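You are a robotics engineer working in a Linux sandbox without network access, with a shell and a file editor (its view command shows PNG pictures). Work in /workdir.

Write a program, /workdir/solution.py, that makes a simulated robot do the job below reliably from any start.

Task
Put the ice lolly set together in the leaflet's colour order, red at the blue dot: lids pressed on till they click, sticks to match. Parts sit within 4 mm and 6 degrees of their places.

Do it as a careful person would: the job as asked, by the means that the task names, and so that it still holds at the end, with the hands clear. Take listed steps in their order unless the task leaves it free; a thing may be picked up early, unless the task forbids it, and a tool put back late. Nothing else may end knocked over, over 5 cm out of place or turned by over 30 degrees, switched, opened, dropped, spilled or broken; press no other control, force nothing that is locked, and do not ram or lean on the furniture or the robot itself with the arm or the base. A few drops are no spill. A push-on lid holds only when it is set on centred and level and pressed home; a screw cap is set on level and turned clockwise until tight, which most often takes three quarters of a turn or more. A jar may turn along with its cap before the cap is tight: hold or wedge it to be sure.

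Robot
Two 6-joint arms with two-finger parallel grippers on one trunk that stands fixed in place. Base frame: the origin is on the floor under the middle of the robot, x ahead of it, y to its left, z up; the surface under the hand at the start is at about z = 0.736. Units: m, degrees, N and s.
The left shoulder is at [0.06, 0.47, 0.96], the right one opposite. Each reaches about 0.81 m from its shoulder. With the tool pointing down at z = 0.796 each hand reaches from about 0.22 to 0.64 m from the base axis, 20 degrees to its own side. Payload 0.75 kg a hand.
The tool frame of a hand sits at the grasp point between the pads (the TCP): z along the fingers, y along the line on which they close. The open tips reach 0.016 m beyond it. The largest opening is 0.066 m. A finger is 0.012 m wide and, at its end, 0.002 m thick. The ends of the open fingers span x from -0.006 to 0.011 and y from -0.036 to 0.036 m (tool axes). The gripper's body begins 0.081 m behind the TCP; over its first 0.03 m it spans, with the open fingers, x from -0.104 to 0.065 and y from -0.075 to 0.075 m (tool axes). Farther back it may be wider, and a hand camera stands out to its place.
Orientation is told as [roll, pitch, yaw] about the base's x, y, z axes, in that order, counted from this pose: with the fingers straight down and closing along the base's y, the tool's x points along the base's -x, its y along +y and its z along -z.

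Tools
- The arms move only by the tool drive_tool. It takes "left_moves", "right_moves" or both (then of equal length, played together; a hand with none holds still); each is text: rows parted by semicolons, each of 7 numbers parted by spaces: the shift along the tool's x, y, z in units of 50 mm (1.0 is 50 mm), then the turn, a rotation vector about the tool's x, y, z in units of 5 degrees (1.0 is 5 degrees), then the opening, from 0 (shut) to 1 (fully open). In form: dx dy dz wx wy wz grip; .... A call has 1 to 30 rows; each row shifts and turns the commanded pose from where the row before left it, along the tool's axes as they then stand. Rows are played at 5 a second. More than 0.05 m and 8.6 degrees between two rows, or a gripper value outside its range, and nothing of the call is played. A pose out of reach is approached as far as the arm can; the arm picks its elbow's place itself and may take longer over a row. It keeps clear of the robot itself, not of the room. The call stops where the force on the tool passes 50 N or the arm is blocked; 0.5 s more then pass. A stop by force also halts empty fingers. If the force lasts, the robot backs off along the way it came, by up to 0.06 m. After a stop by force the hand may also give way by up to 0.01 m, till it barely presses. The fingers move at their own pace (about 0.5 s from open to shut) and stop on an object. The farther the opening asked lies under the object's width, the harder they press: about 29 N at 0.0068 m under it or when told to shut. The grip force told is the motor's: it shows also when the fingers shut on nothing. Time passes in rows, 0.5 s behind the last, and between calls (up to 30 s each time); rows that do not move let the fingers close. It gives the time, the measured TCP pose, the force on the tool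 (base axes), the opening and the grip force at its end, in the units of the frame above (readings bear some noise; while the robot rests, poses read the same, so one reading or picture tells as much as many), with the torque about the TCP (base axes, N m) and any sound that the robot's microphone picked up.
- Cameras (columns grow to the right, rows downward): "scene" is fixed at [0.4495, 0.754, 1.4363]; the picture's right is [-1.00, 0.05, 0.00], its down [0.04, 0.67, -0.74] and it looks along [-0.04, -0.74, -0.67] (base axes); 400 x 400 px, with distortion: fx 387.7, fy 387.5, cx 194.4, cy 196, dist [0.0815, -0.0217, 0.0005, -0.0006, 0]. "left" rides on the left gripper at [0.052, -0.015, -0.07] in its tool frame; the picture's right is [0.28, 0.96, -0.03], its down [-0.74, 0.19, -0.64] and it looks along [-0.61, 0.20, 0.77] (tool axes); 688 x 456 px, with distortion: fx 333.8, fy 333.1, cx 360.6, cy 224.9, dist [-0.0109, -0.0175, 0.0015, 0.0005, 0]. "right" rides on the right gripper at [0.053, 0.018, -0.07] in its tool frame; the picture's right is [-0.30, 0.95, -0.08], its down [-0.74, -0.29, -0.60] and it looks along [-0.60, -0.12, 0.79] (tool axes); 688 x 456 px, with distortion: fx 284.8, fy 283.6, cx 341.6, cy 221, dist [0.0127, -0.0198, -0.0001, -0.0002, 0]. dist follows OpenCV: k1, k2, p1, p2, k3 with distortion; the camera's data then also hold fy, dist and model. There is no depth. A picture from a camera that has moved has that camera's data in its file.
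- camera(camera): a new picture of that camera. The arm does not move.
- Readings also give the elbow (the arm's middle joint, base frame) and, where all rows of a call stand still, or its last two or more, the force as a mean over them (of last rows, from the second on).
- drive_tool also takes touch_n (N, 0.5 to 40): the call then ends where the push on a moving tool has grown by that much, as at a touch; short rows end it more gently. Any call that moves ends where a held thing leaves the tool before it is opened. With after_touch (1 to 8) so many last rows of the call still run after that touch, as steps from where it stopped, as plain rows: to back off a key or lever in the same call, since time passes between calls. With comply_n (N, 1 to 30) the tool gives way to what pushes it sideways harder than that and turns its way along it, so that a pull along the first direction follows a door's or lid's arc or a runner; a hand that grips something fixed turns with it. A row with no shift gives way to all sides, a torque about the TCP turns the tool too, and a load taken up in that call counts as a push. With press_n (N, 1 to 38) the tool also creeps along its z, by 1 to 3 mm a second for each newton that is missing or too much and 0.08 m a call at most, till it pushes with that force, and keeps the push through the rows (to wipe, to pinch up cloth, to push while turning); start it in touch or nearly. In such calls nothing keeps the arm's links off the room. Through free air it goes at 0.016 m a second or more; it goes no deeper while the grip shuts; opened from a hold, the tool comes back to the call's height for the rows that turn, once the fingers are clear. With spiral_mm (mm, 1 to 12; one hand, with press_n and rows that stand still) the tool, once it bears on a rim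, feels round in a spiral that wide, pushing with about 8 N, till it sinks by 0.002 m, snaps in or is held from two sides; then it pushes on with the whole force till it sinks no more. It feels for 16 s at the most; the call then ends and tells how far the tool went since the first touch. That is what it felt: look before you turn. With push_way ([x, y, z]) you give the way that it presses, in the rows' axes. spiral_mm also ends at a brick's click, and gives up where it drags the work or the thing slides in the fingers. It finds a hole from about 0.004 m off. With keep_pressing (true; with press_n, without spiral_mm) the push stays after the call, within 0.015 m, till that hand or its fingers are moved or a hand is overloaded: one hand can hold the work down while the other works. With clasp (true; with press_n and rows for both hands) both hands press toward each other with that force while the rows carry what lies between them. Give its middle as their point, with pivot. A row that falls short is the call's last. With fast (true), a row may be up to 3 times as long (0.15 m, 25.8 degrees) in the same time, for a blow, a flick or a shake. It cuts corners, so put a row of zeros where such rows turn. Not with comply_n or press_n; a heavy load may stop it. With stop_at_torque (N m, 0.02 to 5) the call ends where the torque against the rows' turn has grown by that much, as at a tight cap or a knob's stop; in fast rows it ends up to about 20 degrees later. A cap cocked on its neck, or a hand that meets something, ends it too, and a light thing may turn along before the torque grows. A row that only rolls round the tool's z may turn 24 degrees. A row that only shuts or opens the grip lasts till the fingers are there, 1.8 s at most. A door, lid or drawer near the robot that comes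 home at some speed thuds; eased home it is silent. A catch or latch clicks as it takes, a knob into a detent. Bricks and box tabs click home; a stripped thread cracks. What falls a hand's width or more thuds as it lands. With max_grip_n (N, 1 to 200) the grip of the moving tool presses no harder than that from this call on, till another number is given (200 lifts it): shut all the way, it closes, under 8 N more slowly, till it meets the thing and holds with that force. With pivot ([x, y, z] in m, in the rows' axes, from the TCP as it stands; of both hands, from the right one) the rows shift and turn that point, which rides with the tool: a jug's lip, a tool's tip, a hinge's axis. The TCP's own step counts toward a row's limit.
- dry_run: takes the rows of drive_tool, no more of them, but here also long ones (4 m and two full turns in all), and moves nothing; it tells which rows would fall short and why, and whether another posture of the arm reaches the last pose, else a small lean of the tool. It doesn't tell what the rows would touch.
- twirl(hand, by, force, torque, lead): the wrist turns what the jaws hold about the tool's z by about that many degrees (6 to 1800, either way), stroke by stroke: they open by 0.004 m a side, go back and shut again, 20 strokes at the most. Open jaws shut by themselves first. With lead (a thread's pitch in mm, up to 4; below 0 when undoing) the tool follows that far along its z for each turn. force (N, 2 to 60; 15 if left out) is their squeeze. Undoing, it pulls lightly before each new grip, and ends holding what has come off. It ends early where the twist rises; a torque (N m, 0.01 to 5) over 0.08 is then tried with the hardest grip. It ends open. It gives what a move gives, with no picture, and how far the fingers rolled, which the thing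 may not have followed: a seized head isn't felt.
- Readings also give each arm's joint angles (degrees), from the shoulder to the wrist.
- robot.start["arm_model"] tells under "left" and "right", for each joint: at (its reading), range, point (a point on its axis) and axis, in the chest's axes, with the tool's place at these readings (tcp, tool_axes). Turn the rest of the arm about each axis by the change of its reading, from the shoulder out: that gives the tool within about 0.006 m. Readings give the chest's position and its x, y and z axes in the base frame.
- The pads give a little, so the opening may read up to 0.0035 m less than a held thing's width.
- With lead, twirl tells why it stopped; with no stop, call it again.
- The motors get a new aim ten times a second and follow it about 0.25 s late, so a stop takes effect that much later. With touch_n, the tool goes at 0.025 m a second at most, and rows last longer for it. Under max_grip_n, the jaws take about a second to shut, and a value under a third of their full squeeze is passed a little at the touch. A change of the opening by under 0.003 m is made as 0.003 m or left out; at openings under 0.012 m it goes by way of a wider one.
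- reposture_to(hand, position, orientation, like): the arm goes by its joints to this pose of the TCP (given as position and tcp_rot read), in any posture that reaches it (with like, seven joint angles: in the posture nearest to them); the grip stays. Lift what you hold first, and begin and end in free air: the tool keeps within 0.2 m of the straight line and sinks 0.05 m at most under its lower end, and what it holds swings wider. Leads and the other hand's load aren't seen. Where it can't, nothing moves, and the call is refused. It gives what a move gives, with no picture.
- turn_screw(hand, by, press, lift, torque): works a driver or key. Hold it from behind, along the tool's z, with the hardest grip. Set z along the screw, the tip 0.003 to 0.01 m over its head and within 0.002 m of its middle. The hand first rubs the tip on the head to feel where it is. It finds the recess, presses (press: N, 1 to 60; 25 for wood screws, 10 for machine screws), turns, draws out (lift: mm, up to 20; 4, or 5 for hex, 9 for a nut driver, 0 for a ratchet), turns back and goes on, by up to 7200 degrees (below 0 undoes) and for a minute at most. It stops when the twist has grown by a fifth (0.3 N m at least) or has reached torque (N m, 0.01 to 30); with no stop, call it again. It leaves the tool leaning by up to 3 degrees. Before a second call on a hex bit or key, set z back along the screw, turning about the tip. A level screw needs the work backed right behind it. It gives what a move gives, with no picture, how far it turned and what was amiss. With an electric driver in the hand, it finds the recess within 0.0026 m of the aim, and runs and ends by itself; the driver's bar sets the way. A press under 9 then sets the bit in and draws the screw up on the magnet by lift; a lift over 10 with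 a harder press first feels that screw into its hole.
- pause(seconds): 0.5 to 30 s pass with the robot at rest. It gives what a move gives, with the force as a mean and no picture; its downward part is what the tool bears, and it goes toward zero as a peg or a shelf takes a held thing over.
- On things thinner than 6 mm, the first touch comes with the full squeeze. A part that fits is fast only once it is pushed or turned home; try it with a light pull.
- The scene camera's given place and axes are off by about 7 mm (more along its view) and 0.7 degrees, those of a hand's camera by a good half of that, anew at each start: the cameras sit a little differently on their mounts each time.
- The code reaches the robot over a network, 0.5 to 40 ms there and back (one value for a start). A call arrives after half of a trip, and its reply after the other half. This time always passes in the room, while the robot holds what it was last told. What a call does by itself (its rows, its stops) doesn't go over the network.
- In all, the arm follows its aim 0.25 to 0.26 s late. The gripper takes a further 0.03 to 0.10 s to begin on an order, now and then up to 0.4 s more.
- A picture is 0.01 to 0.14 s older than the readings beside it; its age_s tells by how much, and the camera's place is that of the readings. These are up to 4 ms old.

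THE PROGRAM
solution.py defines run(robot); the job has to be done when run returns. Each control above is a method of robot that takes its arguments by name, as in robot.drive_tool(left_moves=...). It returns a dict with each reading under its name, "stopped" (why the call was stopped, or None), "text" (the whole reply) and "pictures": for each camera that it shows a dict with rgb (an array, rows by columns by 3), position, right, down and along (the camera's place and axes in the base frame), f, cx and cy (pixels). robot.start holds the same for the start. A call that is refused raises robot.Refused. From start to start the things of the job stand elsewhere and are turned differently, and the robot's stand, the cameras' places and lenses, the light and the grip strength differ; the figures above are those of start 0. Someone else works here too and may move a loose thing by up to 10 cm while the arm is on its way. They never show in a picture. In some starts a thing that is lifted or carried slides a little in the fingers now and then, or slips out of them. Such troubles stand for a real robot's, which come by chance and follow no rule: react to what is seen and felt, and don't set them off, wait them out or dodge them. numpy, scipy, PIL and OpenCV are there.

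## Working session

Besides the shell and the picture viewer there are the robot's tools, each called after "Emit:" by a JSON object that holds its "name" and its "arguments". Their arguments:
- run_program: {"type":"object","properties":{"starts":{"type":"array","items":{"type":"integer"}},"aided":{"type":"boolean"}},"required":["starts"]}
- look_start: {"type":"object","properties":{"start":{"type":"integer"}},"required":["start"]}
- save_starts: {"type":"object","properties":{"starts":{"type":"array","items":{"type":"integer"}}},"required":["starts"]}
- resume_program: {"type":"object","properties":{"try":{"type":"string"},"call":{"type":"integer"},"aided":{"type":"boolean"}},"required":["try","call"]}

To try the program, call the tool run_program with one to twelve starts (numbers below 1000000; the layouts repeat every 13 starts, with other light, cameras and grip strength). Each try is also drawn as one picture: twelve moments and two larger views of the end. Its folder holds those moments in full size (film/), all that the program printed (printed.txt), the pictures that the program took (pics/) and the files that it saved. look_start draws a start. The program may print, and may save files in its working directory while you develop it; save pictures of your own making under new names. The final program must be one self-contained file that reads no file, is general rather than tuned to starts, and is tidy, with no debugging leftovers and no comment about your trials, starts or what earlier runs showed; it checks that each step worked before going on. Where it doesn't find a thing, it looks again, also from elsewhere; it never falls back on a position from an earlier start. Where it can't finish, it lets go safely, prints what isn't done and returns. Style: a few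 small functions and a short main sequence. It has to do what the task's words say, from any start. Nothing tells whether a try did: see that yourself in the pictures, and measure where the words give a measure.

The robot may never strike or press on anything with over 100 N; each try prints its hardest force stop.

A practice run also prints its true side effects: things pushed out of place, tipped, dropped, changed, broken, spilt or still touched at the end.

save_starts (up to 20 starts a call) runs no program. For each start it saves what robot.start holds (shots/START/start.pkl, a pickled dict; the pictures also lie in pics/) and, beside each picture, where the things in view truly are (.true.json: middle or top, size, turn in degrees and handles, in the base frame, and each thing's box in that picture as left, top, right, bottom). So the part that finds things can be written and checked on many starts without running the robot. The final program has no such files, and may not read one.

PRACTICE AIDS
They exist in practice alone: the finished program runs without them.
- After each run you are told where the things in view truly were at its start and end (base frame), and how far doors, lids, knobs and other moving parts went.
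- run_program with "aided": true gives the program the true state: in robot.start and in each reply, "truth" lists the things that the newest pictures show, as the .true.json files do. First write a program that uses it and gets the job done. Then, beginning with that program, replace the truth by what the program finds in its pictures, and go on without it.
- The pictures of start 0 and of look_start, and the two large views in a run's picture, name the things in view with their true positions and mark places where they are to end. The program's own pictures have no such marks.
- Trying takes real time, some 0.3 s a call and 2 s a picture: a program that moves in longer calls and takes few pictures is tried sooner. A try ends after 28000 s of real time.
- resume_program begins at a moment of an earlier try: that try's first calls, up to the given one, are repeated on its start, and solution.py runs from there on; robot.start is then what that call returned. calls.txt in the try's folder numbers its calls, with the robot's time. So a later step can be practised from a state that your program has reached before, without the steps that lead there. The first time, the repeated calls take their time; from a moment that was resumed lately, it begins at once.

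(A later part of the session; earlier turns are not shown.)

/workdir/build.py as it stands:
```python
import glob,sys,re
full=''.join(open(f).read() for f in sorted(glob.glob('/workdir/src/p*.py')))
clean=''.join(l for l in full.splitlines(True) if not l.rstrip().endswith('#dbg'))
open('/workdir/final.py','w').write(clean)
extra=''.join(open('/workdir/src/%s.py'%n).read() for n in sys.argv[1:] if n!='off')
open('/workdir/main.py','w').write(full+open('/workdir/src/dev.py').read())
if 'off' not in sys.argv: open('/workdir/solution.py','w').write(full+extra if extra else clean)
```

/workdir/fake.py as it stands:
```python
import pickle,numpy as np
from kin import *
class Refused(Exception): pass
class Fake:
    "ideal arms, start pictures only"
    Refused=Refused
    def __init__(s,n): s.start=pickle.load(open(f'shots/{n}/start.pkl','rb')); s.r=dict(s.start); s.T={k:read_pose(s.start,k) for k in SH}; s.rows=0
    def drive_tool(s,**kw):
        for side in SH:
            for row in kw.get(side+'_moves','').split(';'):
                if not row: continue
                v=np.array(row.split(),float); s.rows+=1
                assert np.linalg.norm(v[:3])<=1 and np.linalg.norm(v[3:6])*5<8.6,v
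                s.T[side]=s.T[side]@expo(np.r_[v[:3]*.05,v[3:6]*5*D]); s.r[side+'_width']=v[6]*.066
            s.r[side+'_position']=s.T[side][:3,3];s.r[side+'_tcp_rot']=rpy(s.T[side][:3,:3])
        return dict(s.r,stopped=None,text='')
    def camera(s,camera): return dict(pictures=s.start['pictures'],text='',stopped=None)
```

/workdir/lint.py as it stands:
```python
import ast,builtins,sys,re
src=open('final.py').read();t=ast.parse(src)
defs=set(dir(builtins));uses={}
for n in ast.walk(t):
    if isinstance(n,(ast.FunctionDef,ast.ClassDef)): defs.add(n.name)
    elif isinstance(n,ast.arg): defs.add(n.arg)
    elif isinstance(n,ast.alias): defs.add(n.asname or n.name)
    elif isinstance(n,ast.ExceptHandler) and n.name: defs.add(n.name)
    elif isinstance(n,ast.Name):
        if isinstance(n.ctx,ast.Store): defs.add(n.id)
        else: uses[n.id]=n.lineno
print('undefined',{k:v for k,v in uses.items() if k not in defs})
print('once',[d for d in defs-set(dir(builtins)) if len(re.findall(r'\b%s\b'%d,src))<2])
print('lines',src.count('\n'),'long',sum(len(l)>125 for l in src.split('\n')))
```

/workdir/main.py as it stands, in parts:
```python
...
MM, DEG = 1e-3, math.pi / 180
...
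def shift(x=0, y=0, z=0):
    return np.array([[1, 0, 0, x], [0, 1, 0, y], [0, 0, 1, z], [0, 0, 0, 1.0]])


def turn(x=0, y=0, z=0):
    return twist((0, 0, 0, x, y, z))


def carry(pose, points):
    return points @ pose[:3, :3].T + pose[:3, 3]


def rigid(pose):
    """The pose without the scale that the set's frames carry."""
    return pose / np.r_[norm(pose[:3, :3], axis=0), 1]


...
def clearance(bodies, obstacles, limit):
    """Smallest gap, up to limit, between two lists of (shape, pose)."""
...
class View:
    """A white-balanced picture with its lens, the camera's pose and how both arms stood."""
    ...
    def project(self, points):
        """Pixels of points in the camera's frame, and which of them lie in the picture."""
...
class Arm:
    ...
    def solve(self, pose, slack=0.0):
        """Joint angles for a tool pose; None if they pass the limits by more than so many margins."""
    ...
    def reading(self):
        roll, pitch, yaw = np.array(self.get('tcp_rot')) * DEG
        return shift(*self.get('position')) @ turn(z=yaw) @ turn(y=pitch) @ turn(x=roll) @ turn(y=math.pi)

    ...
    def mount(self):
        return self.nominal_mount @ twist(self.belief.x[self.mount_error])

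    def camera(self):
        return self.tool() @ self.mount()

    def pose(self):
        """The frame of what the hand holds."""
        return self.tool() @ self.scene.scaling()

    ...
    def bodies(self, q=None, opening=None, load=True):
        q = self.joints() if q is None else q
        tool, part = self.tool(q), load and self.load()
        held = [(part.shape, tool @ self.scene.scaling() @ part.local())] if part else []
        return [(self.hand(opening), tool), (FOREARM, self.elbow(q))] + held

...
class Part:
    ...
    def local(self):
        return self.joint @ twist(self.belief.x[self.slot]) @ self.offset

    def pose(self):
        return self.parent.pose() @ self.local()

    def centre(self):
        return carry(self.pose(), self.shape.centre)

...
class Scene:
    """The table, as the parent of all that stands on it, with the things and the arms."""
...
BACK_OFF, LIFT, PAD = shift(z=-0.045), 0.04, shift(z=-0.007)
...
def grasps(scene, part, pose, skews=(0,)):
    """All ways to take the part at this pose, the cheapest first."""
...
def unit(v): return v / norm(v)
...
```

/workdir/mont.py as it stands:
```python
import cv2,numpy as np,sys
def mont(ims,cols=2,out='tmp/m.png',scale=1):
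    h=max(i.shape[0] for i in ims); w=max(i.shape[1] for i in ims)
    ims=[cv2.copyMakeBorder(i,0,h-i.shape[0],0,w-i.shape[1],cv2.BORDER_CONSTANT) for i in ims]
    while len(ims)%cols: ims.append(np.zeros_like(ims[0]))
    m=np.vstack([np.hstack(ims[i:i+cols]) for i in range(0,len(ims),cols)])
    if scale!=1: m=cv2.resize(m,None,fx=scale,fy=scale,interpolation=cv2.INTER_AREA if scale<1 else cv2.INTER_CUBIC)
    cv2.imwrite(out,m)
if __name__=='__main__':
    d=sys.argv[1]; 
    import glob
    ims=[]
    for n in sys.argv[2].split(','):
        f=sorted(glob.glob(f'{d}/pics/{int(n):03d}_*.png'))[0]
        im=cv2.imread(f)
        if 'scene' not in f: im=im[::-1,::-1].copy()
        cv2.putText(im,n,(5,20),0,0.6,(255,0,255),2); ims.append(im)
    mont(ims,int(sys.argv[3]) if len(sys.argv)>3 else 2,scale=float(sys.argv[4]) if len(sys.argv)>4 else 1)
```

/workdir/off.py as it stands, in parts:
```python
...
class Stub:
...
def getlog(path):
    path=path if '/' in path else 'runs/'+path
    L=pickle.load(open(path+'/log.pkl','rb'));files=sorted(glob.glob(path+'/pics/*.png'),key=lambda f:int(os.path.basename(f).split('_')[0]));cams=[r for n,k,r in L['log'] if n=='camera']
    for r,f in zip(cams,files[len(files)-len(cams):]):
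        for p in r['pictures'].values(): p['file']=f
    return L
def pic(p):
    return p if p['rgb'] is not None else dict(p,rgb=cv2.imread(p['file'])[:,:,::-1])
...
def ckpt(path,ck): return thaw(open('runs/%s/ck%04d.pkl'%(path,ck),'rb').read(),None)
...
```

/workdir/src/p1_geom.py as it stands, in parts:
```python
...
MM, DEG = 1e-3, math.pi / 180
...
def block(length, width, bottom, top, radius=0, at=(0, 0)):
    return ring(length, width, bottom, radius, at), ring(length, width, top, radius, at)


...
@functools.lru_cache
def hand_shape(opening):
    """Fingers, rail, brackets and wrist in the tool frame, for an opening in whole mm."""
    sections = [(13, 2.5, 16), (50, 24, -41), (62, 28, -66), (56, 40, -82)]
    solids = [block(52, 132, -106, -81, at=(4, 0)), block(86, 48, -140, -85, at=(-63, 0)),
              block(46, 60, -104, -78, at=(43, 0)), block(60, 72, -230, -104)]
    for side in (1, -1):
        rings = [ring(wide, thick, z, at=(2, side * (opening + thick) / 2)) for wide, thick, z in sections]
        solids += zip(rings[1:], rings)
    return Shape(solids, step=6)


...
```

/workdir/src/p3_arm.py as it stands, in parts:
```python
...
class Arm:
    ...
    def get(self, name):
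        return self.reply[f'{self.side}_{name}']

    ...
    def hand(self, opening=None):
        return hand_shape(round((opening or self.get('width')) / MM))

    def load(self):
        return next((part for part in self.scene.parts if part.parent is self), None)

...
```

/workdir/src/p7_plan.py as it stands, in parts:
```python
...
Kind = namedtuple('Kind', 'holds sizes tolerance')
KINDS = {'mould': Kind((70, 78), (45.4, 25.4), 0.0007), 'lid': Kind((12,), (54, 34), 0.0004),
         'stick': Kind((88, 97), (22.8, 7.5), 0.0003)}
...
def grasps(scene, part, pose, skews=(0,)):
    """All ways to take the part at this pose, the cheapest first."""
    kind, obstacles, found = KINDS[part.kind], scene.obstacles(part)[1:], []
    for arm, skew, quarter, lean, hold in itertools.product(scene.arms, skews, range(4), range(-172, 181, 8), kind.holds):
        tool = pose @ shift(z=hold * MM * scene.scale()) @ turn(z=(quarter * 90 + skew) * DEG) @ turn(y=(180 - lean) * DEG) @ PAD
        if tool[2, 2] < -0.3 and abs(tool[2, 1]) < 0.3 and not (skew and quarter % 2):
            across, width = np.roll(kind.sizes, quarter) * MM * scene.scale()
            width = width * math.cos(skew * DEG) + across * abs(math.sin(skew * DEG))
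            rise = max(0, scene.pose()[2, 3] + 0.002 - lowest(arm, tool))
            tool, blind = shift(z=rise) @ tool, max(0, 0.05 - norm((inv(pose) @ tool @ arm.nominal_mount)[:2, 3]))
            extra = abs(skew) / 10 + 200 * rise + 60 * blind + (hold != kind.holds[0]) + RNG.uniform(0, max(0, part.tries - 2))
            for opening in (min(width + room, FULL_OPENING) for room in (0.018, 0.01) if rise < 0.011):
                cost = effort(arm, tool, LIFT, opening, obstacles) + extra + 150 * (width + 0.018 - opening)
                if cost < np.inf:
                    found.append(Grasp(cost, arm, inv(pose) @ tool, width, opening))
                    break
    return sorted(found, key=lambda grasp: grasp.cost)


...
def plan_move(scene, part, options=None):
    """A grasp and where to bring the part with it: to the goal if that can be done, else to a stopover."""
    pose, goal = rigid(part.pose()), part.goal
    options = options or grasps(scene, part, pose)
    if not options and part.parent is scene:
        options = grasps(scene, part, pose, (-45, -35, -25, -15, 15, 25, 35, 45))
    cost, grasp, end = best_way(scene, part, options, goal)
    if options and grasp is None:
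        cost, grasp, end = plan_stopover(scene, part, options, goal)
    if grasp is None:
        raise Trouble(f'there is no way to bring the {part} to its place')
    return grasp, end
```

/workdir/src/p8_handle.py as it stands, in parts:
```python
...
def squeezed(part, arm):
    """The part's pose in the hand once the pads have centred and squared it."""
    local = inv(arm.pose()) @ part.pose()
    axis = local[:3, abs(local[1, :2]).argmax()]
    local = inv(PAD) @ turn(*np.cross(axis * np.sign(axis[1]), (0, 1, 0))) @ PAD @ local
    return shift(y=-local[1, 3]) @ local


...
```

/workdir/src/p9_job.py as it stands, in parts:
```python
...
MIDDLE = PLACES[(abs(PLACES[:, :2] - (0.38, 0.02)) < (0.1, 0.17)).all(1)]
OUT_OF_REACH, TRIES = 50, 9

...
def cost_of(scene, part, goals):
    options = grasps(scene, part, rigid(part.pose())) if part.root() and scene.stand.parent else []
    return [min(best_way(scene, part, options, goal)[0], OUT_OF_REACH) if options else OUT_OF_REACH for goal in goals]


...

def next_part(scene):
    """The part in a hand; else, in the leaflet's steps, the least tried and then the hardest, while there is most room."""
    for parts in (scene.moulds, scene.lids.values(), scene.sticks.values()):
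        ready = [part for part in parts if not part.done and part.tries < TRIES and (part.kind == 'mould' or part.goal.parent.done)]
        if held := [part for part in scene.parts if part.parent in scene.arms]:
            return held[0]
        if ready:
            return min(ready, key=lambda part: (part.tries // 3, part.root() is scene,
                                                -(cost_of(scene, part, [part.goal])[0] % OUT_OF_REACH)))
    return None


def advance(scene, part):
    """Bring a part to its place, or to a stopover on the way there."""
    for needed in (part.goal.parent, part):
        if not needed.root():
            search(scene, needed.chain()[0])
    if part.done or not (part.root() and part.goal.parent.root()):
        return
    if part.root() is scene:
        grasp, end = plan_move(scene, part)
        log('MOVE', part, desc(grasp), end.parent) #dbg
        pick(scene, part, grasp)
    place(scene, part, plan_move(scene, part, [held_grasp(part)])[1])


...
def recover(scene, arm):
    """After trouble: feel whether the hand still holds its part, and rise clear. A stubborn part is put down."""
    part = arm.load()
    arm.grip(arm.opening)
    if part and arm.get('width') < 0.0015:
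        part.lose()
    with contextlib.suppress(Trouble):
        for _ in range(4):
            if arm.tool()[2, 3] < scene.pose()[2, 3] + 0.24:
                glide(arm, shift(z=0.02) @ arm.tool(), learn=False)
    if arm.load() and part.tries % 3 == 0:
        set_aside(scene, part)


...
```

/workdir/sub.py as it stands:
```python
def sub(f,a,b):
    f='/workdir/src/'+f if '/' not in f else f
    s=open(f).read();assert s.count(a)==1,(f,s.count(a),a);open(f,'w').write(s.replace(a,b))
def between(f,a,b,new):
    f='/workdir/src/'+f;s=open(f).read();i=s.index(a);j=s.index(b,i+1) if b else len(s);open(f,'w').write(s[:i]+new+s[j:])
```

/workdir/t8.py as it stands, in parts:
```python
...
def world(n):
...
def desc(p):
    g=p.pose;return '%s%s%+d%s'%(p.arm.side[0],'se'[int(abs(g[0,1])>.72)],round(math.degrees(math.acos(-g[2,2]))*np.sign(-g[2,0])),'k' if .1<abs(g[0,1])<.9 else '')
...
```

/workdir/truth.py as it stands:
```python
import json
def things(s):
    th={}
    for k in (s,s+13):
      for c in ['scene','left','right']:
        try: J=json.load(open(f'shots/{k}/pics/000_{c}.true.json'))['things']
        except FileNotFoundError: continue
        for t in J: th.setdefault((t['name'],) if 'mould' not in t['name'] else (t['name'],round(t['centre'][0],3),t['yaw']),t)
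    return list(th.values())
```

View /workdir/tmp/m.png

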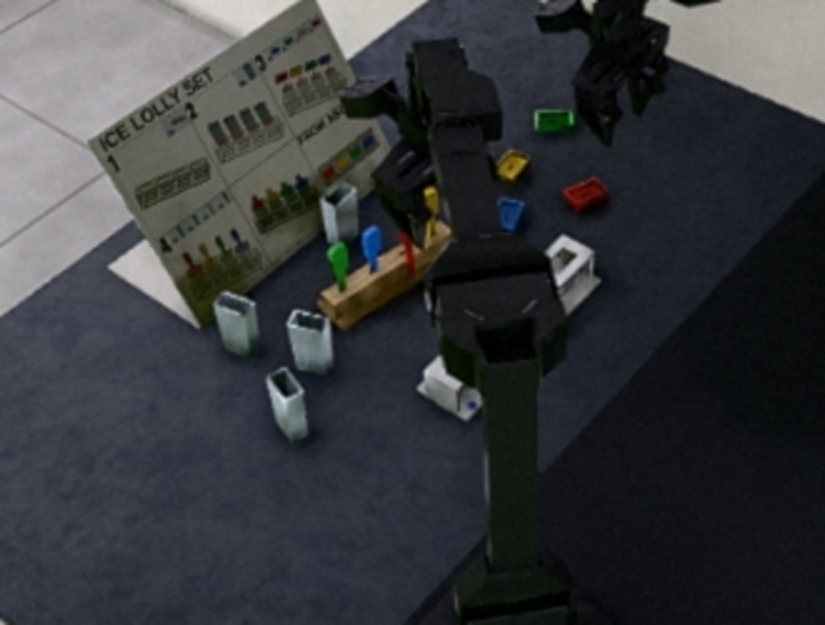

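```bash
cd /workdir && cat > t14.py <<'E'
from t8 import *
scene=world(4)
m=max(scene.moulds,key=lambda m:m.centre()[0]);arm=scene.arms[0];pose=rigid(m.pose())
print(carry(scene.leaflet[1],scene.leaflet[0].corners)[:4]*1000)
for az in (-55,-42,-30,-15,0):
  for lean in (36,40,44,52):
    out=''
    for flip in (0,1):
        tool=shift(*m.centre()[:2],scene.pose()[2,3]+.078)@turn(z=az*DEG)@turn(y=(180-lean)*DEG)@turn(z=flip*math.pi)@PAD
        q=arm.solve(tool,np.inf);ok=[arm.solve(t) is not None for t in (tool,shift(z=.04)@tool,tool@BACK_OFF)]
        B=arm.bodies(q,.06)
        out+='%s %s leaf %.0f sticks %.0f | '%(np.round(q/DEG).astype(int),np.int8(ok),1e3*clearance(B,[scene.leaflet],.05),1e3*clearance(B,[(s.shape,s.pose()) for s in scene.sticks.values()],.05))
    print(az,lean,out)
E
python3 t14.py; ls runs/*start4*/ | head -20
```

```text
[[895.96 -78.58 731.00]
 [889.17 310.37 731.00]
 [689.20 306.87 731.00]
 [695.99 -82.07 731.00]]
-55 36 [-29  77  11 -17  60  30] [0 0 1] leaf 39 sticks 5 | [ -29   77   11  -17   60 -150] [0 0 1] leaf 39 sticks -12 | 
-55 40 [-29  70  28 -23  47  37] [0 0 1] leaf 36 sticks 1 | [ -29   70   28  -23   47 -143] [0 0 1] leaf 36 sticks -16 | 
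-55 44 [-28  66  38 -30  39  44] [1 1 1] leaf 37 sticks -6 | [ -28   66   38  -30   39 -136] [1 1 1] leaf 37 sticks -16 | 
-55 52 [-27  62  49 -49  29  63] [1 1 1] leaf 36 sticks -6 | [ -27   62   49  -49   29 -117] [1 1 1] leaf 36 sticks -16 | 
-42 36 [-32  70  26  -8  49  14] [0 0 1] leaf 40 sticks -4 | [ -32   70   26   -8   49 -166] [0 0 1] leaf 39 sticks -14 | 
-42 40 [-31  65  38 -11  38  17] [1 1 1] leaf 40 sticks -7 | [ -31   65   38  -11   38 -163] [1 1 1] leaf 39 sticks -18 | 
-42 44 [-31  62  45 -15  30  21] [1 1 1] leaf 40 sticks -8 | [ -31   62   45  -15   30 -159] [1 1 1] leaf 39 sticks -21 | 
-42 52 [-31  59  56 -33  16  39] [1 1 0] leaf 40 sticks -8 | [ -31   59   56  -33   16 -141] [1 1 0] leaf 40 sticks -24 | 
-30 36 [-34  69  28   3  47  -5] [0 0 1] leaf 44 sticks -5 | [-34  69  28   3  47 175] [0 0 0] leaf 42 sticks -3 | 
-30 40 [-34  64  39   4  37  -7] [1 1 1] leaf 44 sticks -10 | [-34  64  39   4  37 173] [0 0 0] leaf 43 sticks -8 | 
-30 44 [-34  62  47   6  28  -8] [1 1 1] leaf 44 sticks -13 | [-34  62  47   6  28 172] [1 0 1] leaf 43 sticks -12 | 
-30 52 [-34  59  57  15  13 -17] [0 1 0] leaf 44 sticks -13 | [-34  59  57  15  13 163] [0 1 0] leaf 43 sticks -18 | 
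-15 36 [-37  77  11  15  58 -26] [0 0 1] leaf 50 sticks -5 | [-37  77  11  15  58 154] [0 0 1] leaf 49 sticks -2 | 
-15 40 [-37  68  32  20  44 -32] [0 1 1] leaf 50 sticks -10 | [-37  68  32  20  44 148] [0 1 1] leaf 48 sticks -7 | 
-15 44 [-38  64  41  27  36 -39] [1 1 1] leaf 50 sticks -13 | [-38  64  41  27  36 141] [1 1 1] leaf 49 sticks -10 | 
-15 52 [-39  61  52  47  25 -60] [1 1 1] leaf 50 sticks -13 | [-39  61  52  47  25 120] [1 1 1] leaf 49 sticks -15 | 
0 36 [-39  77  11  24  64 -45] [0 0 0] leaf 50 sticks -5 | [-39  77  11  24  64 135] [0 0 0] leaf 50 sticks -4 | 
0 40 [-40  78  11  28  61 -47] [0 0 1] leaf 50 sticks -6 | [-40  78  11  28  61 133] [0 0 1] leaf 50 sticks -12 | 
0 44 [-41  78  13  33  57 -51] [0 0 1] leaf 50 sticks -7 | [-41  78  13  33  57 129] [0 0 1] leaf 50 sticks -21 | 
0 52 [-42  69  36  50  44 -70] [0 1 1] leaf 50 sticks -10 | [-42  69  36  50  44 110] [0 1 1] leaf 50 sticks -24 | 
runs/003_start4/:
calls.txt
film.png
printed.txt
solution.py

runs/005_start4/:
calls.txt
film.png
log.pkl
printed.txt
solution.py
```

```bash
cd /workdir && cat > t15.py <<'E'
from off import *
C=[]
for run in ('016_start105','016_start107','016_start110'):
    L=getlog(run);scene=ckpt(run,int(sorted(glob.glob('runs/%s/ck*'%run))[-1][-8:-4]))
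    for i,(n,k,r) in enumerate(L['log']):
        if n=='drive_tool':
            for a in scene.arms: a.reply=r;a.read=a.solve(a.reading(),np.inf)
        else:
            a=scene.arms[k['camera']=='right'];T=inv(a.camera())@a.other.tool();c=carry(T,np.array([.02,0,-.09]))
            if c[2]>.05 and abs(c[0]/c[2])<.7 and -.55<c[1]/c[2]<.55: C.append((inv(T)[:3,3]-(0,0,-.09),T,a,r['pictures'][a.side],a.other.hand(),c))
ims=[]
for d in ((0,1,0),(0,-1,0),(1,0,0),(0.3,0,1),(-1,0,0),(.7,.7,0)):
    e,T,a,p,hand,c=max(C,key=lambda x:unit(x[0])@unit(np.array(d))-1.0*norm(x[0])-.5*(x[5][1]/x[5][2]>0)*(abs(x[5][0]/x[5][2])>.25))
    v=View(pic(p),a);z=2;im=cv2.resize((255*(np.clip(v.rgb[:,:,::-1],0,255)/255)**.45).astype(np.uint8),None,fx=z,fy=z,interpolation=cv2.INTER_CUBIC)
    for u in v.project(carry(T,hand.points))[0]: cv2.circle(im,tuple(np.int32(u*z)),1,(255,0,255),-1)
    cv2.circle(im,tuple(np.int32(v.project(carry(T,a.other.mount()[:3,3]))[0]*z)),4,(0,255,0),-1)
    u=np.int32(v.project(c)[0]*z);im=np.pad(im,((230,230),(230,230),(0,0)))[u[1]:u[1]+460,u[0]:u[0]+460];ims.append(im[::-1,::-1].copy());print(a.other.side,e)
mont(ims,3)
E
python3 t15.py
```

```text
right [-0.01  0.21  0.00]
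left [-0.11 -0.16  0.05]
right [0.25 0.01 0.01]
right [0.12 0.02 0.23]
right [-0.25 -0.02  0.01]
right [ 0.18  0.09 -0.03]
```

View /workdir/tmp/m.png

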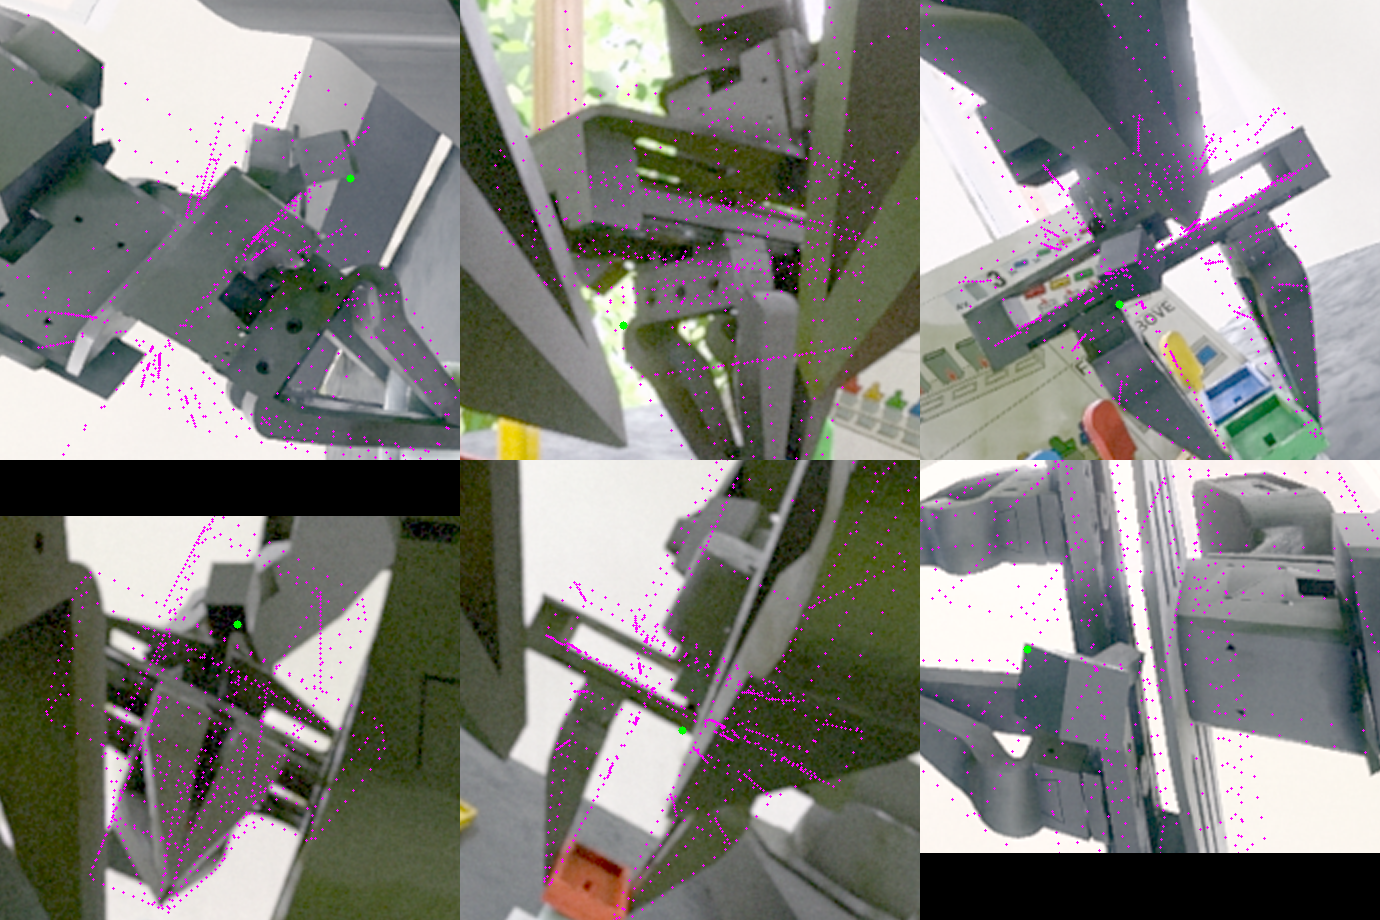

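```bash
cd /workdir && cat > e1.py <<'E'
from sub import *
sub('p1_geom.py','def hand_shape(opening):\n    """Fingers, rail, brackets and wrist in the tool frame, for an opening in whole mm."""','def hand_shape(opening, camera_y):\n    """Fingers, rail, bracket, camera and wrist in the tool frame; the arguments are in whole mm."""')
sub('p1_geom.py','block(52, 132, -106','block(52, 148, -106')
sub('p1_geom.py','block(46, 60, -104, -78, at=(43, 0))','block(44, 30, -104, -75, at=(42, camera_y))')
sub('p3_arm.py',"hand_shape(round((opening or self.get('width')) / MM))","hand_shape(round((opening or self.get('width')) / MM), round(self.nominal_mount[1, 3] / MM))")
E
python3 e1.py; python3 t14.py | cut -d'|' -f1 | head -9; cat > t16.py <<'E'
from t8 import *
for n in range(20):
    s=Scene(Stub(pickle.load(open('shots/%d/start.pkl'%n,'rb'))));print(*[np.round(a.nominal_mount[:3,3]*1e3).astype(int) for a in s.arms],end=' ')
scene=world(4)
m=max(scene.moulds,key=lambda m:m.centre()[0])
for o in scene.moulds:
    if o is not m:o.parent=None
for sk in (-45,-35,-25,-15,0,15,20,25,30,35,45,55):
    G=grasps(scene,m,rigid(m.pose()),(sk,));print(sk,[(desc(g),round(g.cost,1),round(g.width*1e3)) for g in G[:5]])
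E
python3 t16.py | sed 's/np.float64//g'
```

```text
[[895.96 -78.58 731.00]
 [889.17 310.37 731.00]
 [689.20 306.87 731.00]
 [695.99 -82.07 731.00]]
-55 36 [-29  77  11 -17  60  30] [0 0 1] leaf 39 sticks 7 
-55 40 [-29  70  28 -23  47  37] [0 0 1] leaf 36 sticks 3 
-55 44 [-28  66  38 -30  39  44] [1 1 1] leaf 37 sticks -4 
-55 52 [-27  62  49 -49  29  63] [1 1 1] leaf 36 sticks -9 
-42 36 [-32  70  26  -8  49  14] [0 0 1] leaf 40 sticks -5 
[ 52 -16 -69] [ 54  17 -68] [ 56 -15 -69] [ 55  10 -68] [ 49  -8 -66] [ 53  13 -69] [ 50 -11 -67] [ 48  18 -67] [ 55 -20 -72] [ 54  20 -69] [ 53 -12 -67] [ 48  10 -66] [ 48 -13 -71] [ 53  16 -67] [ 51 -17 -70] [ 56   8 -67] [ 50 -19 -67] [ 46  15 -66] [ 53 -13 -68] [ 52  14 -64] [ 47  -8 -67] [ 54   8 -67] [ 49 -17 -68] [ 45  17 -66] [ 46  -9 -66] [ 49  18 -69] [ 50 -11 -70] [ 51  13 -65] [ 54  -8 -69] [ 53  10 -68] [ 55 -18 -72] [ 57  14 -70] [ 47 -16 -68] [ 58  17 -71] [ 52  -9 -69] [ 49   7 -68] [ 46 -19 -67] [ 55   8 -65] [ 54 -17 -69] [ 55   9 -69] -45 []
-35 []
-25 []
-15 []
0 []
15 []
20 []
25 []
30 []
35 []
45 []
55 []
```

```bash
cd /workdir && cat > e1.py <<'E'
from sub import *
sub('p7_plan.py','Kind((70, 78), (45.4','Kind((70, 77, 82), (45.4')
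sub('p7_plan.py','(hold != kind.holds[0])','kind.holds.index(hold)')
sub('p7_plan.py',"    if grasp is None:\n        raise","    if grasp is None:\n        part.tries += 2\n        raise")
sub('p8_handle.py',"    axis = local[:3, abs(local[1, :2]).argmax()]\n","    axis = local[:3, abs(np.array(KINDS[part.kind].sizes) * MM - arm.get('width')).argmin()]\n")
sub('p8_handle.py',"turn(*np.cross(axis * np.sign(axis[1]), (0, 1, 0)))","turn(*Rotation.align_vectors([(0, 1, 0)], [axis * np.sign(axis[1])])[0].as_rotvec())")
between('p9_job.py','def next_part(','def advance(','''def next_part(scene):
    """The part in a hand, or the next by the leaflet's steps: the hardest first, while there is most room.

    What has failed again and again waits till the others are out of its way.
    """
    held = [part for part in scene.parts if part.parent in scene.arms]
    ranks = {part: (part.tries // 3, list(KINDS).index(part.kind), part.parent is not None) for part in scene.parts
             if part.goal and not part.done and part.tries < TRIES and (part.kind == 'mould' or part.goal.parent.done)}
    first = held or [part for part in ranks if ranks[part] == min(ranks.values())]
    return max(first, key=lambda part: cost_of(scene, part, [part.goal])[0] % OUT_OF_REACH, default=None)


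''')
sub('p9_job.py',"    if arm.load() and part.tries % 3 == 0:","    if arm.load() and part.tries >= 3:")
sub('p9_job.py',"OUT_OF_REACH, TRIES = 50, 9","OUT_OF_REACH, TRIES = 50, 10")
E
python3 e1.py; python3 t16.py | tail -8| sed 's/np.float64//g'; python3 build.py dev go; python3 lint.py
```

```text
0 []
15 []
20 []
25 []
30 []
35 []
45 []
55 []
undefined {}
once ['run', '__str__']
lines 1502 long 12
```

Emit:
{"name": "run_program", "arguments": {"starts": [117,119,121,122,124,125,126,127,128,129]}}

```text
start 117: the program ran to its end; ended at 890 s after 682 calls; force stops 0; side effects: none; picture: runs/017_start117/film.png
truly, at the start (base frame, m): lolly stand middle [0.361, 0.069, 0.763], turned -76.0 degrees; lolly mould middle [0.496, 0.402, 0.782], turned -5.0 degrees; red lolly stick middle [0.548, 0.163, 0.802], turned -91.0 degrees; lolly mould middle [0.576, 0.262, 0.782], turned 148.0 degrees; yellow lolly stick middle [0.546, 0.057, 0.802], turned -91.0 degrees; lolly mould middle [0.395, 0.359, 0.782], turned -9.0 degrees; green lolly stick middle [0.545, 0.004, 0.802], turned -91.0 degrees; lolly mould middle [0.481, 0.313, 0.782], turned 172.0 degrees; blue lolly stick middle [0.547, 0.11, 0.802], turned -91.0 degrees; red drip lid middle [0.505, -0.21, 0.745], turned 46.0 degrees; yellow drip lid middle [0.301, -0.084, 0.745], turned -168.0 degrees; green drip lid middle [0.376, -0.219, 0.745], turned -9.0 degrees; blue drip lid middle [0.556, -0.083, 0.745], turned 3.0 degrees; stick holder middle [0.545, 0.083, 0.757], turned -91.0 degrees
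truly, at the end (base frame, m): lolly stand middle [0.351, 0.078, 0.763], turned -76.0 degrees; lolly mould middle [0.342, 0.115, 0.787], turned -76.0 degrees; red lolly stick middle [0.325, 0.186, 0.824], turned -78.0 degrees; lolly mould middle [0.377, -0.03, 0.787], turned 104.0 degrees; yellow lolly stick middle [0.342, 0.114, 0.824], turned -77.0 degrees; lolly mould middle [0.326, 0.186, 0.787], turned -76.0 degrees; green lolly stick middle [0.359, 0.042, 0.824], turned -76.0 degrees; lolly mould middle [0.36, 0.042, 0.787], turned 104.0 degrees; blue lolly stick middle [0.378, -0.03, 0.824], turned -76.0 degrees; red drip lid middle [0.326, 0.186, 0.835], turned 102.0 degrees; yellow drip lid middle [0.342, 0.115, 0.835], turned -77.0 degrees; green drip lid middle [0.36, 0.042, 0.835], turned 104.0 degrees; blue drip lid middle [0.377, -0.03, 0.835], turned 103.0 degrees
The lolly set is put together.

start 119: the program ran to its end; ended at 1385 s after 969 calls; force stops 0; side effects: none; picture: runs/017_start119/film.png
truly, at the start (base frame, m): lolly stand middle [0.398, 0.048, 0.766], turned -154.0 degrees; lolly mould middle [0.489, 0.434, 0.785], turned -65.0 degrees; red lolly stick middle [0.627, 0.098, 0.805], turned -97.0 degrees; lolly mould middle [0.341, 0.274, 0.785], turned 66.0 degrees; yellow lolly stick middle [0.624, 0.045, 0.805], turned 83.0 degrees; lolly mould middle [0.411, 0.382, 0.785], turned 94.0 degrees; green lolly stick middle [0.637, 0.151, 0.805], turned -97.0 degrees; lolly mould middle [0.477, 0.335, 0.785], turned 93.0 degrees; blue lolly stick middle [0.615, -0.008, 0.805], turned 83.0 degrees; red drip lid middle [0.667, -0.314, 0.748], turned -26.0 degrees; yellow drip lid middle [0.584, -0.173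, 0.748], turned 113.0 degrees; green drip lid middle [0.374, -0.233, 0.748], turned -152.0 degrees; blue drip lid middle [0.476, -0.276, 0.748], turned -100.0 degrees; stick holder middle [0.626, 0.071, 0.759], turned -97.0 degrees
truly, at the end (base frame, m): lolly stand middle [0.389, 0.049, 0.766], turned -154.0 degrees; lolly mould middle [0.422, 0.066, 0.79], turned 26.0 degrees; red lolly stick middle [0.493, 0.091, 0.828], turned -155.0 degrees; lolly mould middle [0.49, 0.098, 0.792], turned 26.0 degrees; yellow lolly stick middle [0.421, 0.066, 0.827], turned 26.0 degrees; lolly mould middle [0.289, 0.0, 0.79], turned 27.0 degrees; green lolly stick middle [0.356, 0.032, 0.827], turned -154.0 degrees; lolly mould middle [0.356, 0.032, 0.79], turned 27.0 degrees; blue lolly stick middle [0.29, -0.001, 0.827], turned 26.0 degrees; red drip lid middle [0.494, 0.089, 0.839], turned 26.0 degrees; yellow drip lid middle [0.422, 0.066, 0.838], turned -153.0 degrees; green drip lid middle [0.356, 0.032, 0.838], turned -154.0 degrees; blue drip lid middle [0.289, 0.0, 0.838], turned -154.0 degrees
yellow lid: the yellow lid is not where it was
yellow lid: the yellow lid is not where it was
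yellow lid: the yellow lid is not where it was
red lid: the red lid is not where it was
red lid: the red lid is not where it was
The lolly set is put together.

start 121: the program ran to its end; ended at 1031 s after 615 calls; force stops 0; side effects: none; picture: runs/017_start121/film.png
truly, at the start (base frame, m): lolly stand middle [0.377, 0.064, 0.756], turned -89.0 degrees; lolly mould middle [0.662, 0.074, 0.773], turned -87.0 degrees; red lolly stick middle [0.542, 0.073, 0.793], turned 77.0 degrees; lolly mould middle [0.492, 0.346, 0.773], turned 164.0 degrees; yellow lolly stick middle [0.55, 0.019, 0.793], turned -99.0 degrees; lolly mould middle [0.628, 0.296, 0.773], turned -168.0 degrees; green lolly stick middle [0.575, 0.166, 0.793], turned -99.0 degrees; lolly mould middle [0.538, 0.26, 0.773], turned -157.0 degrees; blue lolly stick middle [0.564, 0.117, 0.793], turned 81.0 degrees; red drip lid middle [0.451, -0.197, 0.739], turned -111.0 degrees; yellow drip lid middle [0.568, -0.176, 0.739], turned 98.0 degrees; green drip lid middle [0.581, -0.296, 0.739], turned 41.0 degrees; blue drip lid middle [0.51, -0.092, 0.739], turned 111.0 degrees; stick holder middle [0.561, 0.093, 0.75], turned -99.0 degrees
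truly, at the end (base frame, m): lolly stand middle [0.371, 0.064, 0.756], turned -87.0 degrees; lolly mould middle [0.367, 0.168, 0.78], turned -87.0 degrees; red lolly stick middle [0.54, 0.073, 0.793], turned 78.0 degrees; lolly mould middle [0.373, 0.029, 0.778], turned 92.0 degrees; yellow lolly stick middle [0.37, 0.098, 0.813], turned -88.0 degrees; lolly mould middle [0.375, -0.04, 0.778], turned 93.0 degrees; lolly mould middle [0.37, 0.098, 0.778], turned 92.0 degrees; blue lolly stick middle [0.375, -0.04, 0.813], turned 93.0 degrees; red drip lid middle [0.451, -0.197, 0.739], turned -111.0 degrees; yellow drip lid middle [0.37, 0.098, 0.823], turned 92.0 degrees; green drip lid middle [0.581, -0.296, 0.739], turned 41.0 degrees; blue drip lid middle [0.375, -0.04, 0.823], turned 93.0 degrees
white mould: there is no way to bring the white mould to its place
green lid: the green lid was not found
white mould: there is no way to bring the white mould to its place
white mould: there is no way to bring the white mould to its place
green lid: the green lid was not found
Not done: white mould, red lid, green lid, red stick, green stick

start 122: the program ran to its end; ended at 901 s after 743 calls; force stops 0; side effects: none; picture: runs/017_start122/film.png
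truly, at the start (base frame, m): lolly stand middle [0.408, -0.062, 0.771], turned 97.0 degrees; lolly mould middle [0.38, 0.119, 0.788], turned -153.0 degrees; red lolly stick middle [0.597, -0.03, 0.807], turned 86.0 degrees; lolly mould middle [0.423, 0.259, 0.788], turned -15.0 degrees; yellow lolly stick middle [0.594, -0.08, 0.807], turned -94.0 degrees; lolly mould middle [0.526, 0.059, 0.788], turned -107.0 degrees; green lolly stick middle [0.603, 0.068, 0.807], turned -94.0 degrees; lolly mould middle [0.529, 0.186, 0.788], turned -25.0 degrees; blue lolly stick middle [0.597, 0.019, 0.807], turned 86.0 degrees; red drip lid middle [0.55, -0.143, 0.754], turned 11.0 degrees; yellow drip lid middle [0.712, -0.251, 0.754], turned 134.0 degrees; green drip lid middle [0.298, -0.212, 0.754], turned 138.0 degrees; blue drip lid middle [0.423, -0.308, 0.754], turned 49.0 degrees; stick holder middle [0.597, -0.006, 0.765], turned -94.0 degrees
truly, at the end (base frame, m): lolly stand middle [0.403, -0.06, 0.771], turned 97.0 degrees; lolly mould middle [0.415, -0.163, 0.793], turned -83.0 degrees; red lolly stick middle [0.415, -0.164, 0.827], turned 97.0 degrees; lolly mould middle [0.398, -0.025, 0.793], turned -83.0 degrees; yellow lolly stick middle [0.407, -0.095, 0.827], turned -84.0 degrees; lolly mould middle [0.391, 0.044, 0.793], turned -83.0 degrees; green lolly stick middle [0.398, -0.025, 0.827], turned -85.0 degrees; lolly mould middle [0.407, -0.095, 0.793], turned -83.0 degrees; blue lolly stick middle [0.39, 0.044, 0.827], turned 96.0 degrees; red drip lid middle [0.415, -0.163, 0.838], turned 97.0 degrees; yellow drip lid middle [0.407, -0.095, 0.838], turned 97.0 degrees; green drip lid middle [0.398, -0.025, 0.838], turned 96.0 degrees;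 blue drip lid middle [0.391, 0.044, 0.838], turned 97.0 degrees
The lolly set is put together.

start 124: the program ran to its end; ended at 996 s after 822 calls; force stops 0; side effects: none; picture: runs/017_start124/film.png
truly, at the start (base frame, m): lolly stand middle [0.422, 0.107, 0.76], turned -39.0 degrees; lolly mould middle [0.39, 0.314, 0.777], turned 13.0 degrees; red lolly stick middle [0.612, 0.064, 0.795], turned 100.0 degrees; lolly mould middle [0.4, 0.44, 0.777], turned -168.0 degrees; yellow lolly stick middle [0.592, 0.158, 0.795], turned 100.0 degrees; lolly mould middle [0.521, 0.294, 0.777], turned -61.0 degrees; green lolly stick middle [0.583, 0.205, 0.795], turned -78.0 degrees; lolly mould middle [0.558, 0.518, 0.777], turned -139.0 degrees; blue lolly stick middle [0.603, 0.111, 0.795], turned -80.0 degrees; red drip lid middle [0.481, -0.234, 0.744], turned -80.0 degrees; yellow drip lid middle [0.539, -0.103, 0.744], turned -6.0 degrees; green drip lid middle [0.399, -0.066, 0.744], turned -113.0 degrees; blue drip lid middle [0.588, -0.226, 0.744], turned 59.0 degrees; stick holder middle [0.597, 0.135, 0.754], turned -80.0 degrees; leaflet middle [0.771, 0.111, 0.868], turned -86.0 degrees
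truly, at the end (base frame, m): lolly stand middle [0.407, 0.12, 0.76], turned -39.0 degrees; lolly mould middle [0.434, 0.1, 0.781], turned -39.0 degrees; red lolly stick middle [0.328, 0.183, 0.815], turned -39.0 degrees; lolly mould middle [0.381, 0.142, 0.781], turned 141.0 degrees; yellow lolly stick middle [0.381, 0.142, 0.815], turned 142.0 degrees; lolly mould middle [0.328, 0.183, 0.781], turned -39.0 degrees; green lolly stick middle [0.433, 0.1, 0.815], turned -38.0 degrees; lolly mould middle [0.486, 0.058, 0.781], turned 141.0 degrees; blue lolly stick middle [0.486, 0.058, 0.815], turned -39.0 degrees; red drip lid middle [0.328, 0.183, 0.825], turned -39.0 degrees; yellow drip lid middle [0.381, 0.142, 0.825], turned 142.0 degrees; green drip lid middle [0.434, 0.1, 0.825], turned -39.0 degrees; blue drip lid middle [0.486, 0.058, 0.825], turned 141.0 degrees
The lolly set is put together.

start 125: the program ran to its end; ended at 1476 s after 955 calls; force stops 0; side effects: none; picture: runs/017_start125/film.png
truly, at the start (base frame, m): lolly stand middle [0.36, 0.057, 0.769], turned -47.0 degrees; lolly mould middle [0.557, 0.271, 0.787], turned 53.0 degrees; red lolly stick middle [0.596, 0.062, 0.807], turned -94.0 degrees; lolly mould middle [0.348, 0.337, 0.787], turned -33.0 degrees; yellow lolly stick middle [0.589, -0.041, 0.807], turned -94.0 degrees; lolly mould middle [0.504, 0.349, 0.787], turned -12.0 degrees; green lolly stick middle [0.6, 0.113, 0.807], turned -94.0 degrees; lolly mould middle [0.528, 0.201, 0.787], turned -133.0 degrees; blue lolly stick middle [0.593, 0.01, 0.807], turned -94.0 degrees; red drip lid middle [0.436, -0.223, 0.753], turned 149.0 degrees; yellow drip lid middle [0.653, -0.128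, 0.753], turned -75.0 degrees; green drip lid middle [0.567, -0.194, 0.753], turned 35.0 degrees; blue drip lid middle [0.361, -0.276, 0.753], turned -26.0 degrees; stick holder middle [0.596, 0.036, 0.763], turned -94.0 degrees; leaflet middle [0.815, 0.145, 0.886], turned -84.0 degrees
truly, at the end (base frame, m): lolly stand middle [0.352, 0.06, 0.769], turned -46.0 degrees; lolly mould middle [0.278, 0.137, 0.793], turned -46.0 degrees; red lolly stick middle [0.278, 0.137, 0.828], turned -47.0 degrees; lolly mould middle [0.377, 0.035, 0.793], turned -47.0 degrees; yellow lolly stick middle [0.328, 0.086, 0.828], turned -45.0 degrees; lolly mould middle [0.427, -0.019, 0.793], turned -46.0 degrees; green lolly stick middle [0.377, 0.035, 0.828], turned 135.0 degrees; lolly mould middle [0.328, 0.086, 0.793], turned 134.0 degrees; blue lolly stick middle [0.601, 0.112, 0.807], turned -95.0 degrees; red drip lid middle [0.278, 0.137, 0.839], turned 133.0 degrees; yellow drip lid middle [0.328, 0.086, 0.839], turned -47.0 degrees; green drip lid middle [0.377, 0.035, 0.839], turned -45.0 degrees; blue drip lid middle [0.427, -0.019, 0.839], turned 133.0 degrees
green lid: the green lid is not where it was
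blue stick: there is no way to bring the blue stick to its place
blue stick: there is no way to bring the blue stick to its place
blue stick: there is no way to bring the blue stick to its place
green stick: the green stick was not found
Not done: blue stick

start 126: the program ran to its end; ended at 1114 s after 846 calls; force stops 0; side effects: none; picture: runs/017_start126/film.png
truly, at the start (base frame, m): lolly stand middle [0.44, 0.054, 0.769], turned 92.0 degrees; lolly mould middle [0.372, 0.316, 0.787], turned -179.0 degrees; red lolly stick middle [0.569, 0.046, 0.807], turned -100.0 degrees; lolly mould middle [0.336, 0.173, 0.787], turned -57.0 degrees; yellow lolly stick middle [0.551, -0.054, 0.807], turned -100.0 degrees; lolly mould middle [0.505, 0.263, 0.787], turned 132.0 degrees; green lolly stick middle [0.581, 0.096, 0.807], turned -100.0 degrees; lolly mould middle [0.527, 0.16, 0.787], turned -24.0 degrees; blue lolly stick middle [0.563, -0.005, 0.807], turned -100.0 degrees; red drip lid middle [0.372, -0.176, 0.752], turned 164.0 degrees; yellow drip lid middle [0.57, -0.146, 0.752], turned 88.0 degrees; green drip lid middle [0.568, -0.348, 0.752], turned 159.0 degrees; blue drip lid middle [0.467, -0.14, 0.752], turned 164.0 degrees
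truly, at the end (base frame, m): lolly stand middle [0.435, 0.06, 0.769], turned 92.0 degrees; lolly mould middle [0.43, 0.168, 0.792], turned 92.0 degrees; red lolly stick middle [0.439, -0.048, 0.828], turned -88.0 degrees; lolly mould middle [0.436, 0.024, 0.792], turned -88.0 degrees; yellow lolly stick middle [0.436, 0.023, 0.828], turned -88.0 degrees; lolly mould middle [0.434, 0.096, 0.792], turned 92.0 degrees; green lolly stick middle [0.434, 0.096, 0.828], turned -87.0 degrees; lolly mould middle [0.439, -0.048, 0.792], turned -88.0 degrees; blue lolly stick middle [0.429, 0.168, 0.828], turned -88.0 degrees; red drip lid middle [0.439, -0.048, 0.839], turned -87.0 degrees; yellow drip lid middle [0.436, 0.024, 0.839], turned 92.0 degrees; green drip lid middle [0.434, 0.096, 0.839], turned 93.0 degrees; blue drip lid middle [0.43, 0.168, 0.839], turned 93.0 degrees
green lid: the green lid is not where it was
The lolly set is put together.

start 127: the program ran to its end; ended at 861 s after 650 calls; force stops 0; side effects: none; picture: runs/017_start127/film.png
truly, at the start (base frame, m): lolly stand middle [0.393, -0.071, 0.768], turned -82.0 degrees; lolly mould middle [0.377, 0.194, 0.785], turned -65.0 degrees; red lolly stick middle [0.596, 0.039, 0.805], turned -93.0 degrees; lolly mould middle [0.42, 0.403, 0.785], turned 101.0 degrees; yellow lolly stick middle [0.59, -0.062, 0.805], turned -93.0 degrees; lolly mould middle [0.498, 0.167, 0.785], turned 27.0 degrees; green lolly stick middle [0.596, -0.012, 0.805], turned -93.0 degrees; lolly mould middle [0.502, 0.278, 0.785], turned 127.0 degrees; blue lolly stick middle [0.586, 0.087, 0.805], turned -91.0 degrees; red drip lid middle [0.352, -0.345, 0.751], turned -13.0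 degrees; yellow drip lid middle [0.593, -0.157, 0.751], turned -30.0 degrees; green drip lid middle [0.674, -0.287, 0.751], turned 53.0 degrees; blue drip lid middle [0.542, -0.297, 0.751], turned -163.0 degrees; stick holder middle [0.596, 0.014, 0.762], turned -93.0 degrees
truly, at the end (base frame, m): lolly stand middle [0.387, -0.076, 0.768], turned -83.0 degrees; lolly mould middle [0.382, -0.041, 0.79], turned -82.0 degrees; red lolly stick middle [0.374, 0.029, 0.825], turned -85.0 degrees; lolly mould middle [0.401, -0.182, 0.79], turned 97.0 degrees; yellow lolly stick middle [0.382, -0.041, 0.825], turned -82.0 degrees; lolly mould middle [0.391, -0.112, 0.79], turned -82.0 degrees; green lolly stick middle [0.392, -0.112, 0.825], turned -79.0 degrees; lolly mould middle [0.374, 0.029, 0.79], turned 97.0 degrees; blue lolly stick middle [0.402, -0.182, 0.825], turned -82.0 degrees; red drip lid middle [0.374, 0.029, 0.836], turned -84.0 degrees; yellow drip lid middle [0.382, -0.041, 0.836], turned 98.0 degrees; green drip lid middle [0.391, -0.112, 0.836], turned 100.0 degrees; blue drip lid middle [0.401, -0.182, 0.836], turned -83.0 degrees
yellow lid: the yellow lid is not where it was
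The lolly set is put together.

start 128: the program ran to its end; ended at 1355 s after 1000 calls; force stops 0; side effects: none; picture: runs/017_start128/film.png
truly, at the start (base frame, m): lolly stand middle [0.345, 0.155, 0.776], turned -30.0 degrees; lolly mould middle [0.362, 0.354, 0.795], turned 22.0 degrees; red lolly stick middle [0.575, 0.133, 0.816], turned -85.0 degrees; lolly mould middle [0.575, 0.265, 0.795], turned 86.0 degrees; yellow lolly stick middle [0.585, 0.026, 0.816], turned -85.0 degrees; lolly mould middle [0.66, 0.167, 0.795], turned -180.0 degrees; green lolly stick middle [0.574, 0.187, 0.816], turned -85.0 degrees; lolly mould middle [0.643, 0.23, 0.795], turned -75.0 degrees; blue lolly stick middle [0.583, 0.08, 0.816], turned -85.0 degrees; red drip lid middle [0.358, -0.04, 0.758], turned 159.0 degrees; yellow drip lid middle [0.561, -0.052, 0.758], turned -20.0 degrees; green drip lid middle [0.587, -0.183, 0.758], turned 25.0 degrees; blue drip lid middle [0.49, -0.247, 0.758], turned 90.0 degrees; stick holder middle [0.579, 0.107, 0.769], turned -85.0 degrees
truly, at the end (base frame, m): lolly stand middle [0.324, 0.176, 0.776], turned -31.0 degrees; lolly mould middle [0.227, 0.235, 0.8], turned -31.0 degrees; red lolly stick middle [0.227, 0.235, 0.837], turned 152.0 degrees; lolly mould middle [0.291, 0.195, 0.8], turned 149.0 degrees; yellow lolly stick middle [0.291, 0.195, 0.837], turned -29.0 degrees; lolly mould middle [0.421, 0.118, 0.8], turned 149.0 degrees; green lolly stick middle [0.357, 0.157, 0.837], turned 151.0 degrees; lolly mould middle [0.357, 0.156, 0.8], turned -31.0 degrees; blue lolly stick middle [0.421, 0.118, 0.837], turned 148.0 degrees; red drip lid middle [0.227, 0.235, 0.849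], turned 151.0 degrees; yellow drip lid middle [0.291, 0.195, 0.849], turned -32.0 degrees; green drip lid middle [0.357, 0.156, 0.849], turned -29.0 degrees; blue drip lid middle [0.421, 0.118, 0.849], turned 150.0 degrees
green lid: the green lid is not where it was
green lid: the green lid was not found
The lolly set is put together.

start 129: the program did not end by itself; ended at 339 s after 119 calls; force stops 0; side effects: none; picture: runs/017_start129/film.png
truly, at the start (base frame, m): lolly stand middle [0.371, 0.028, 0.762], turned -13.0 degrees; lolly mould middle [0.612, 0.436, 0.779], turned 60.0 degrees; red lolly stick middle [0.573, 0.093, 0.798], turned 91.0 degrees; lolly mould middle [0.439, 0.215, 0.779], turned 13.0 degrees; yellow lolly stick middle [0.573, 0.044, 0.798], turned -89.0 degrees; lolly mould middle [0.505, 0.2, 0.779], turned -94.0 degrees; green lolly stick middle [0.571, 0.193, 0.798], turned -89.0 degrees; lolly mould middle [0.507, 0.332, 0.779], turned -150.0 degrees; blue lolly stick middle [0.569, 0.143, 0.798], turned 91.0 degrees; red drip lid middle [0.535, -0.14, 0.745], turned 174.0 degrees; yellow drip lid middle [0.555, -0.074, 0.745], turned 169.0 degrees; green drip lid middle [0.5, -0.236, 0.745], turned 67.0 degrees; blue drip lid middle [0.394, -0.202, 0.745], turned -171.0 degrees; stick holder middle [0.571, 0.118, 0.756], turned -89.0 degrees
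truly, at the end (base frame, m): lolly stand middle [0.371, 0.028, 0.762], turned -13.0 degrees; lolly mould middle [0.612, 0.436, 0.779], turned 60.0 degrees; red lolly stick middle [0.573, 0.093, 0.798], turned 91.0 degrees; lolly mould middle [0.439, 0.215, 0.779], turned 13.0 degrees; yellow lolly stick middle [0.573, 0.044, 0.798], turned -89.0 degrees; lolly mould middle [0.505, 0.2, 0.779], turned -94.0 degrees; green lolly stick middle [0.571, 0.193, 0.798], turned -89.0 degrees; lolly mould middle [0.507, 0.332, 0.779], turned -150.0 degrees; blue lolly stick middle [0.569, 0.143, 0.798], turned 91.0 degrees; red drip lid middle [0.535, -0.14, 0.745], turned 174.0 degrees; yellow drip lid middle [0.555, -0.074, 0.745], turned 169.0 degrees; green drip lid middle [0.5, -0.236, 0.745], turned 67.0 degrees; blue drip lid middle [0.394, -0.202, 0.745], turned -171.0 degrees; stick holder middle [0.571, 0.118, 0.756], turned -89.0 degrees; leaflet middle [0.783, 0.044, 0.871], turned -102.0 degrees
```

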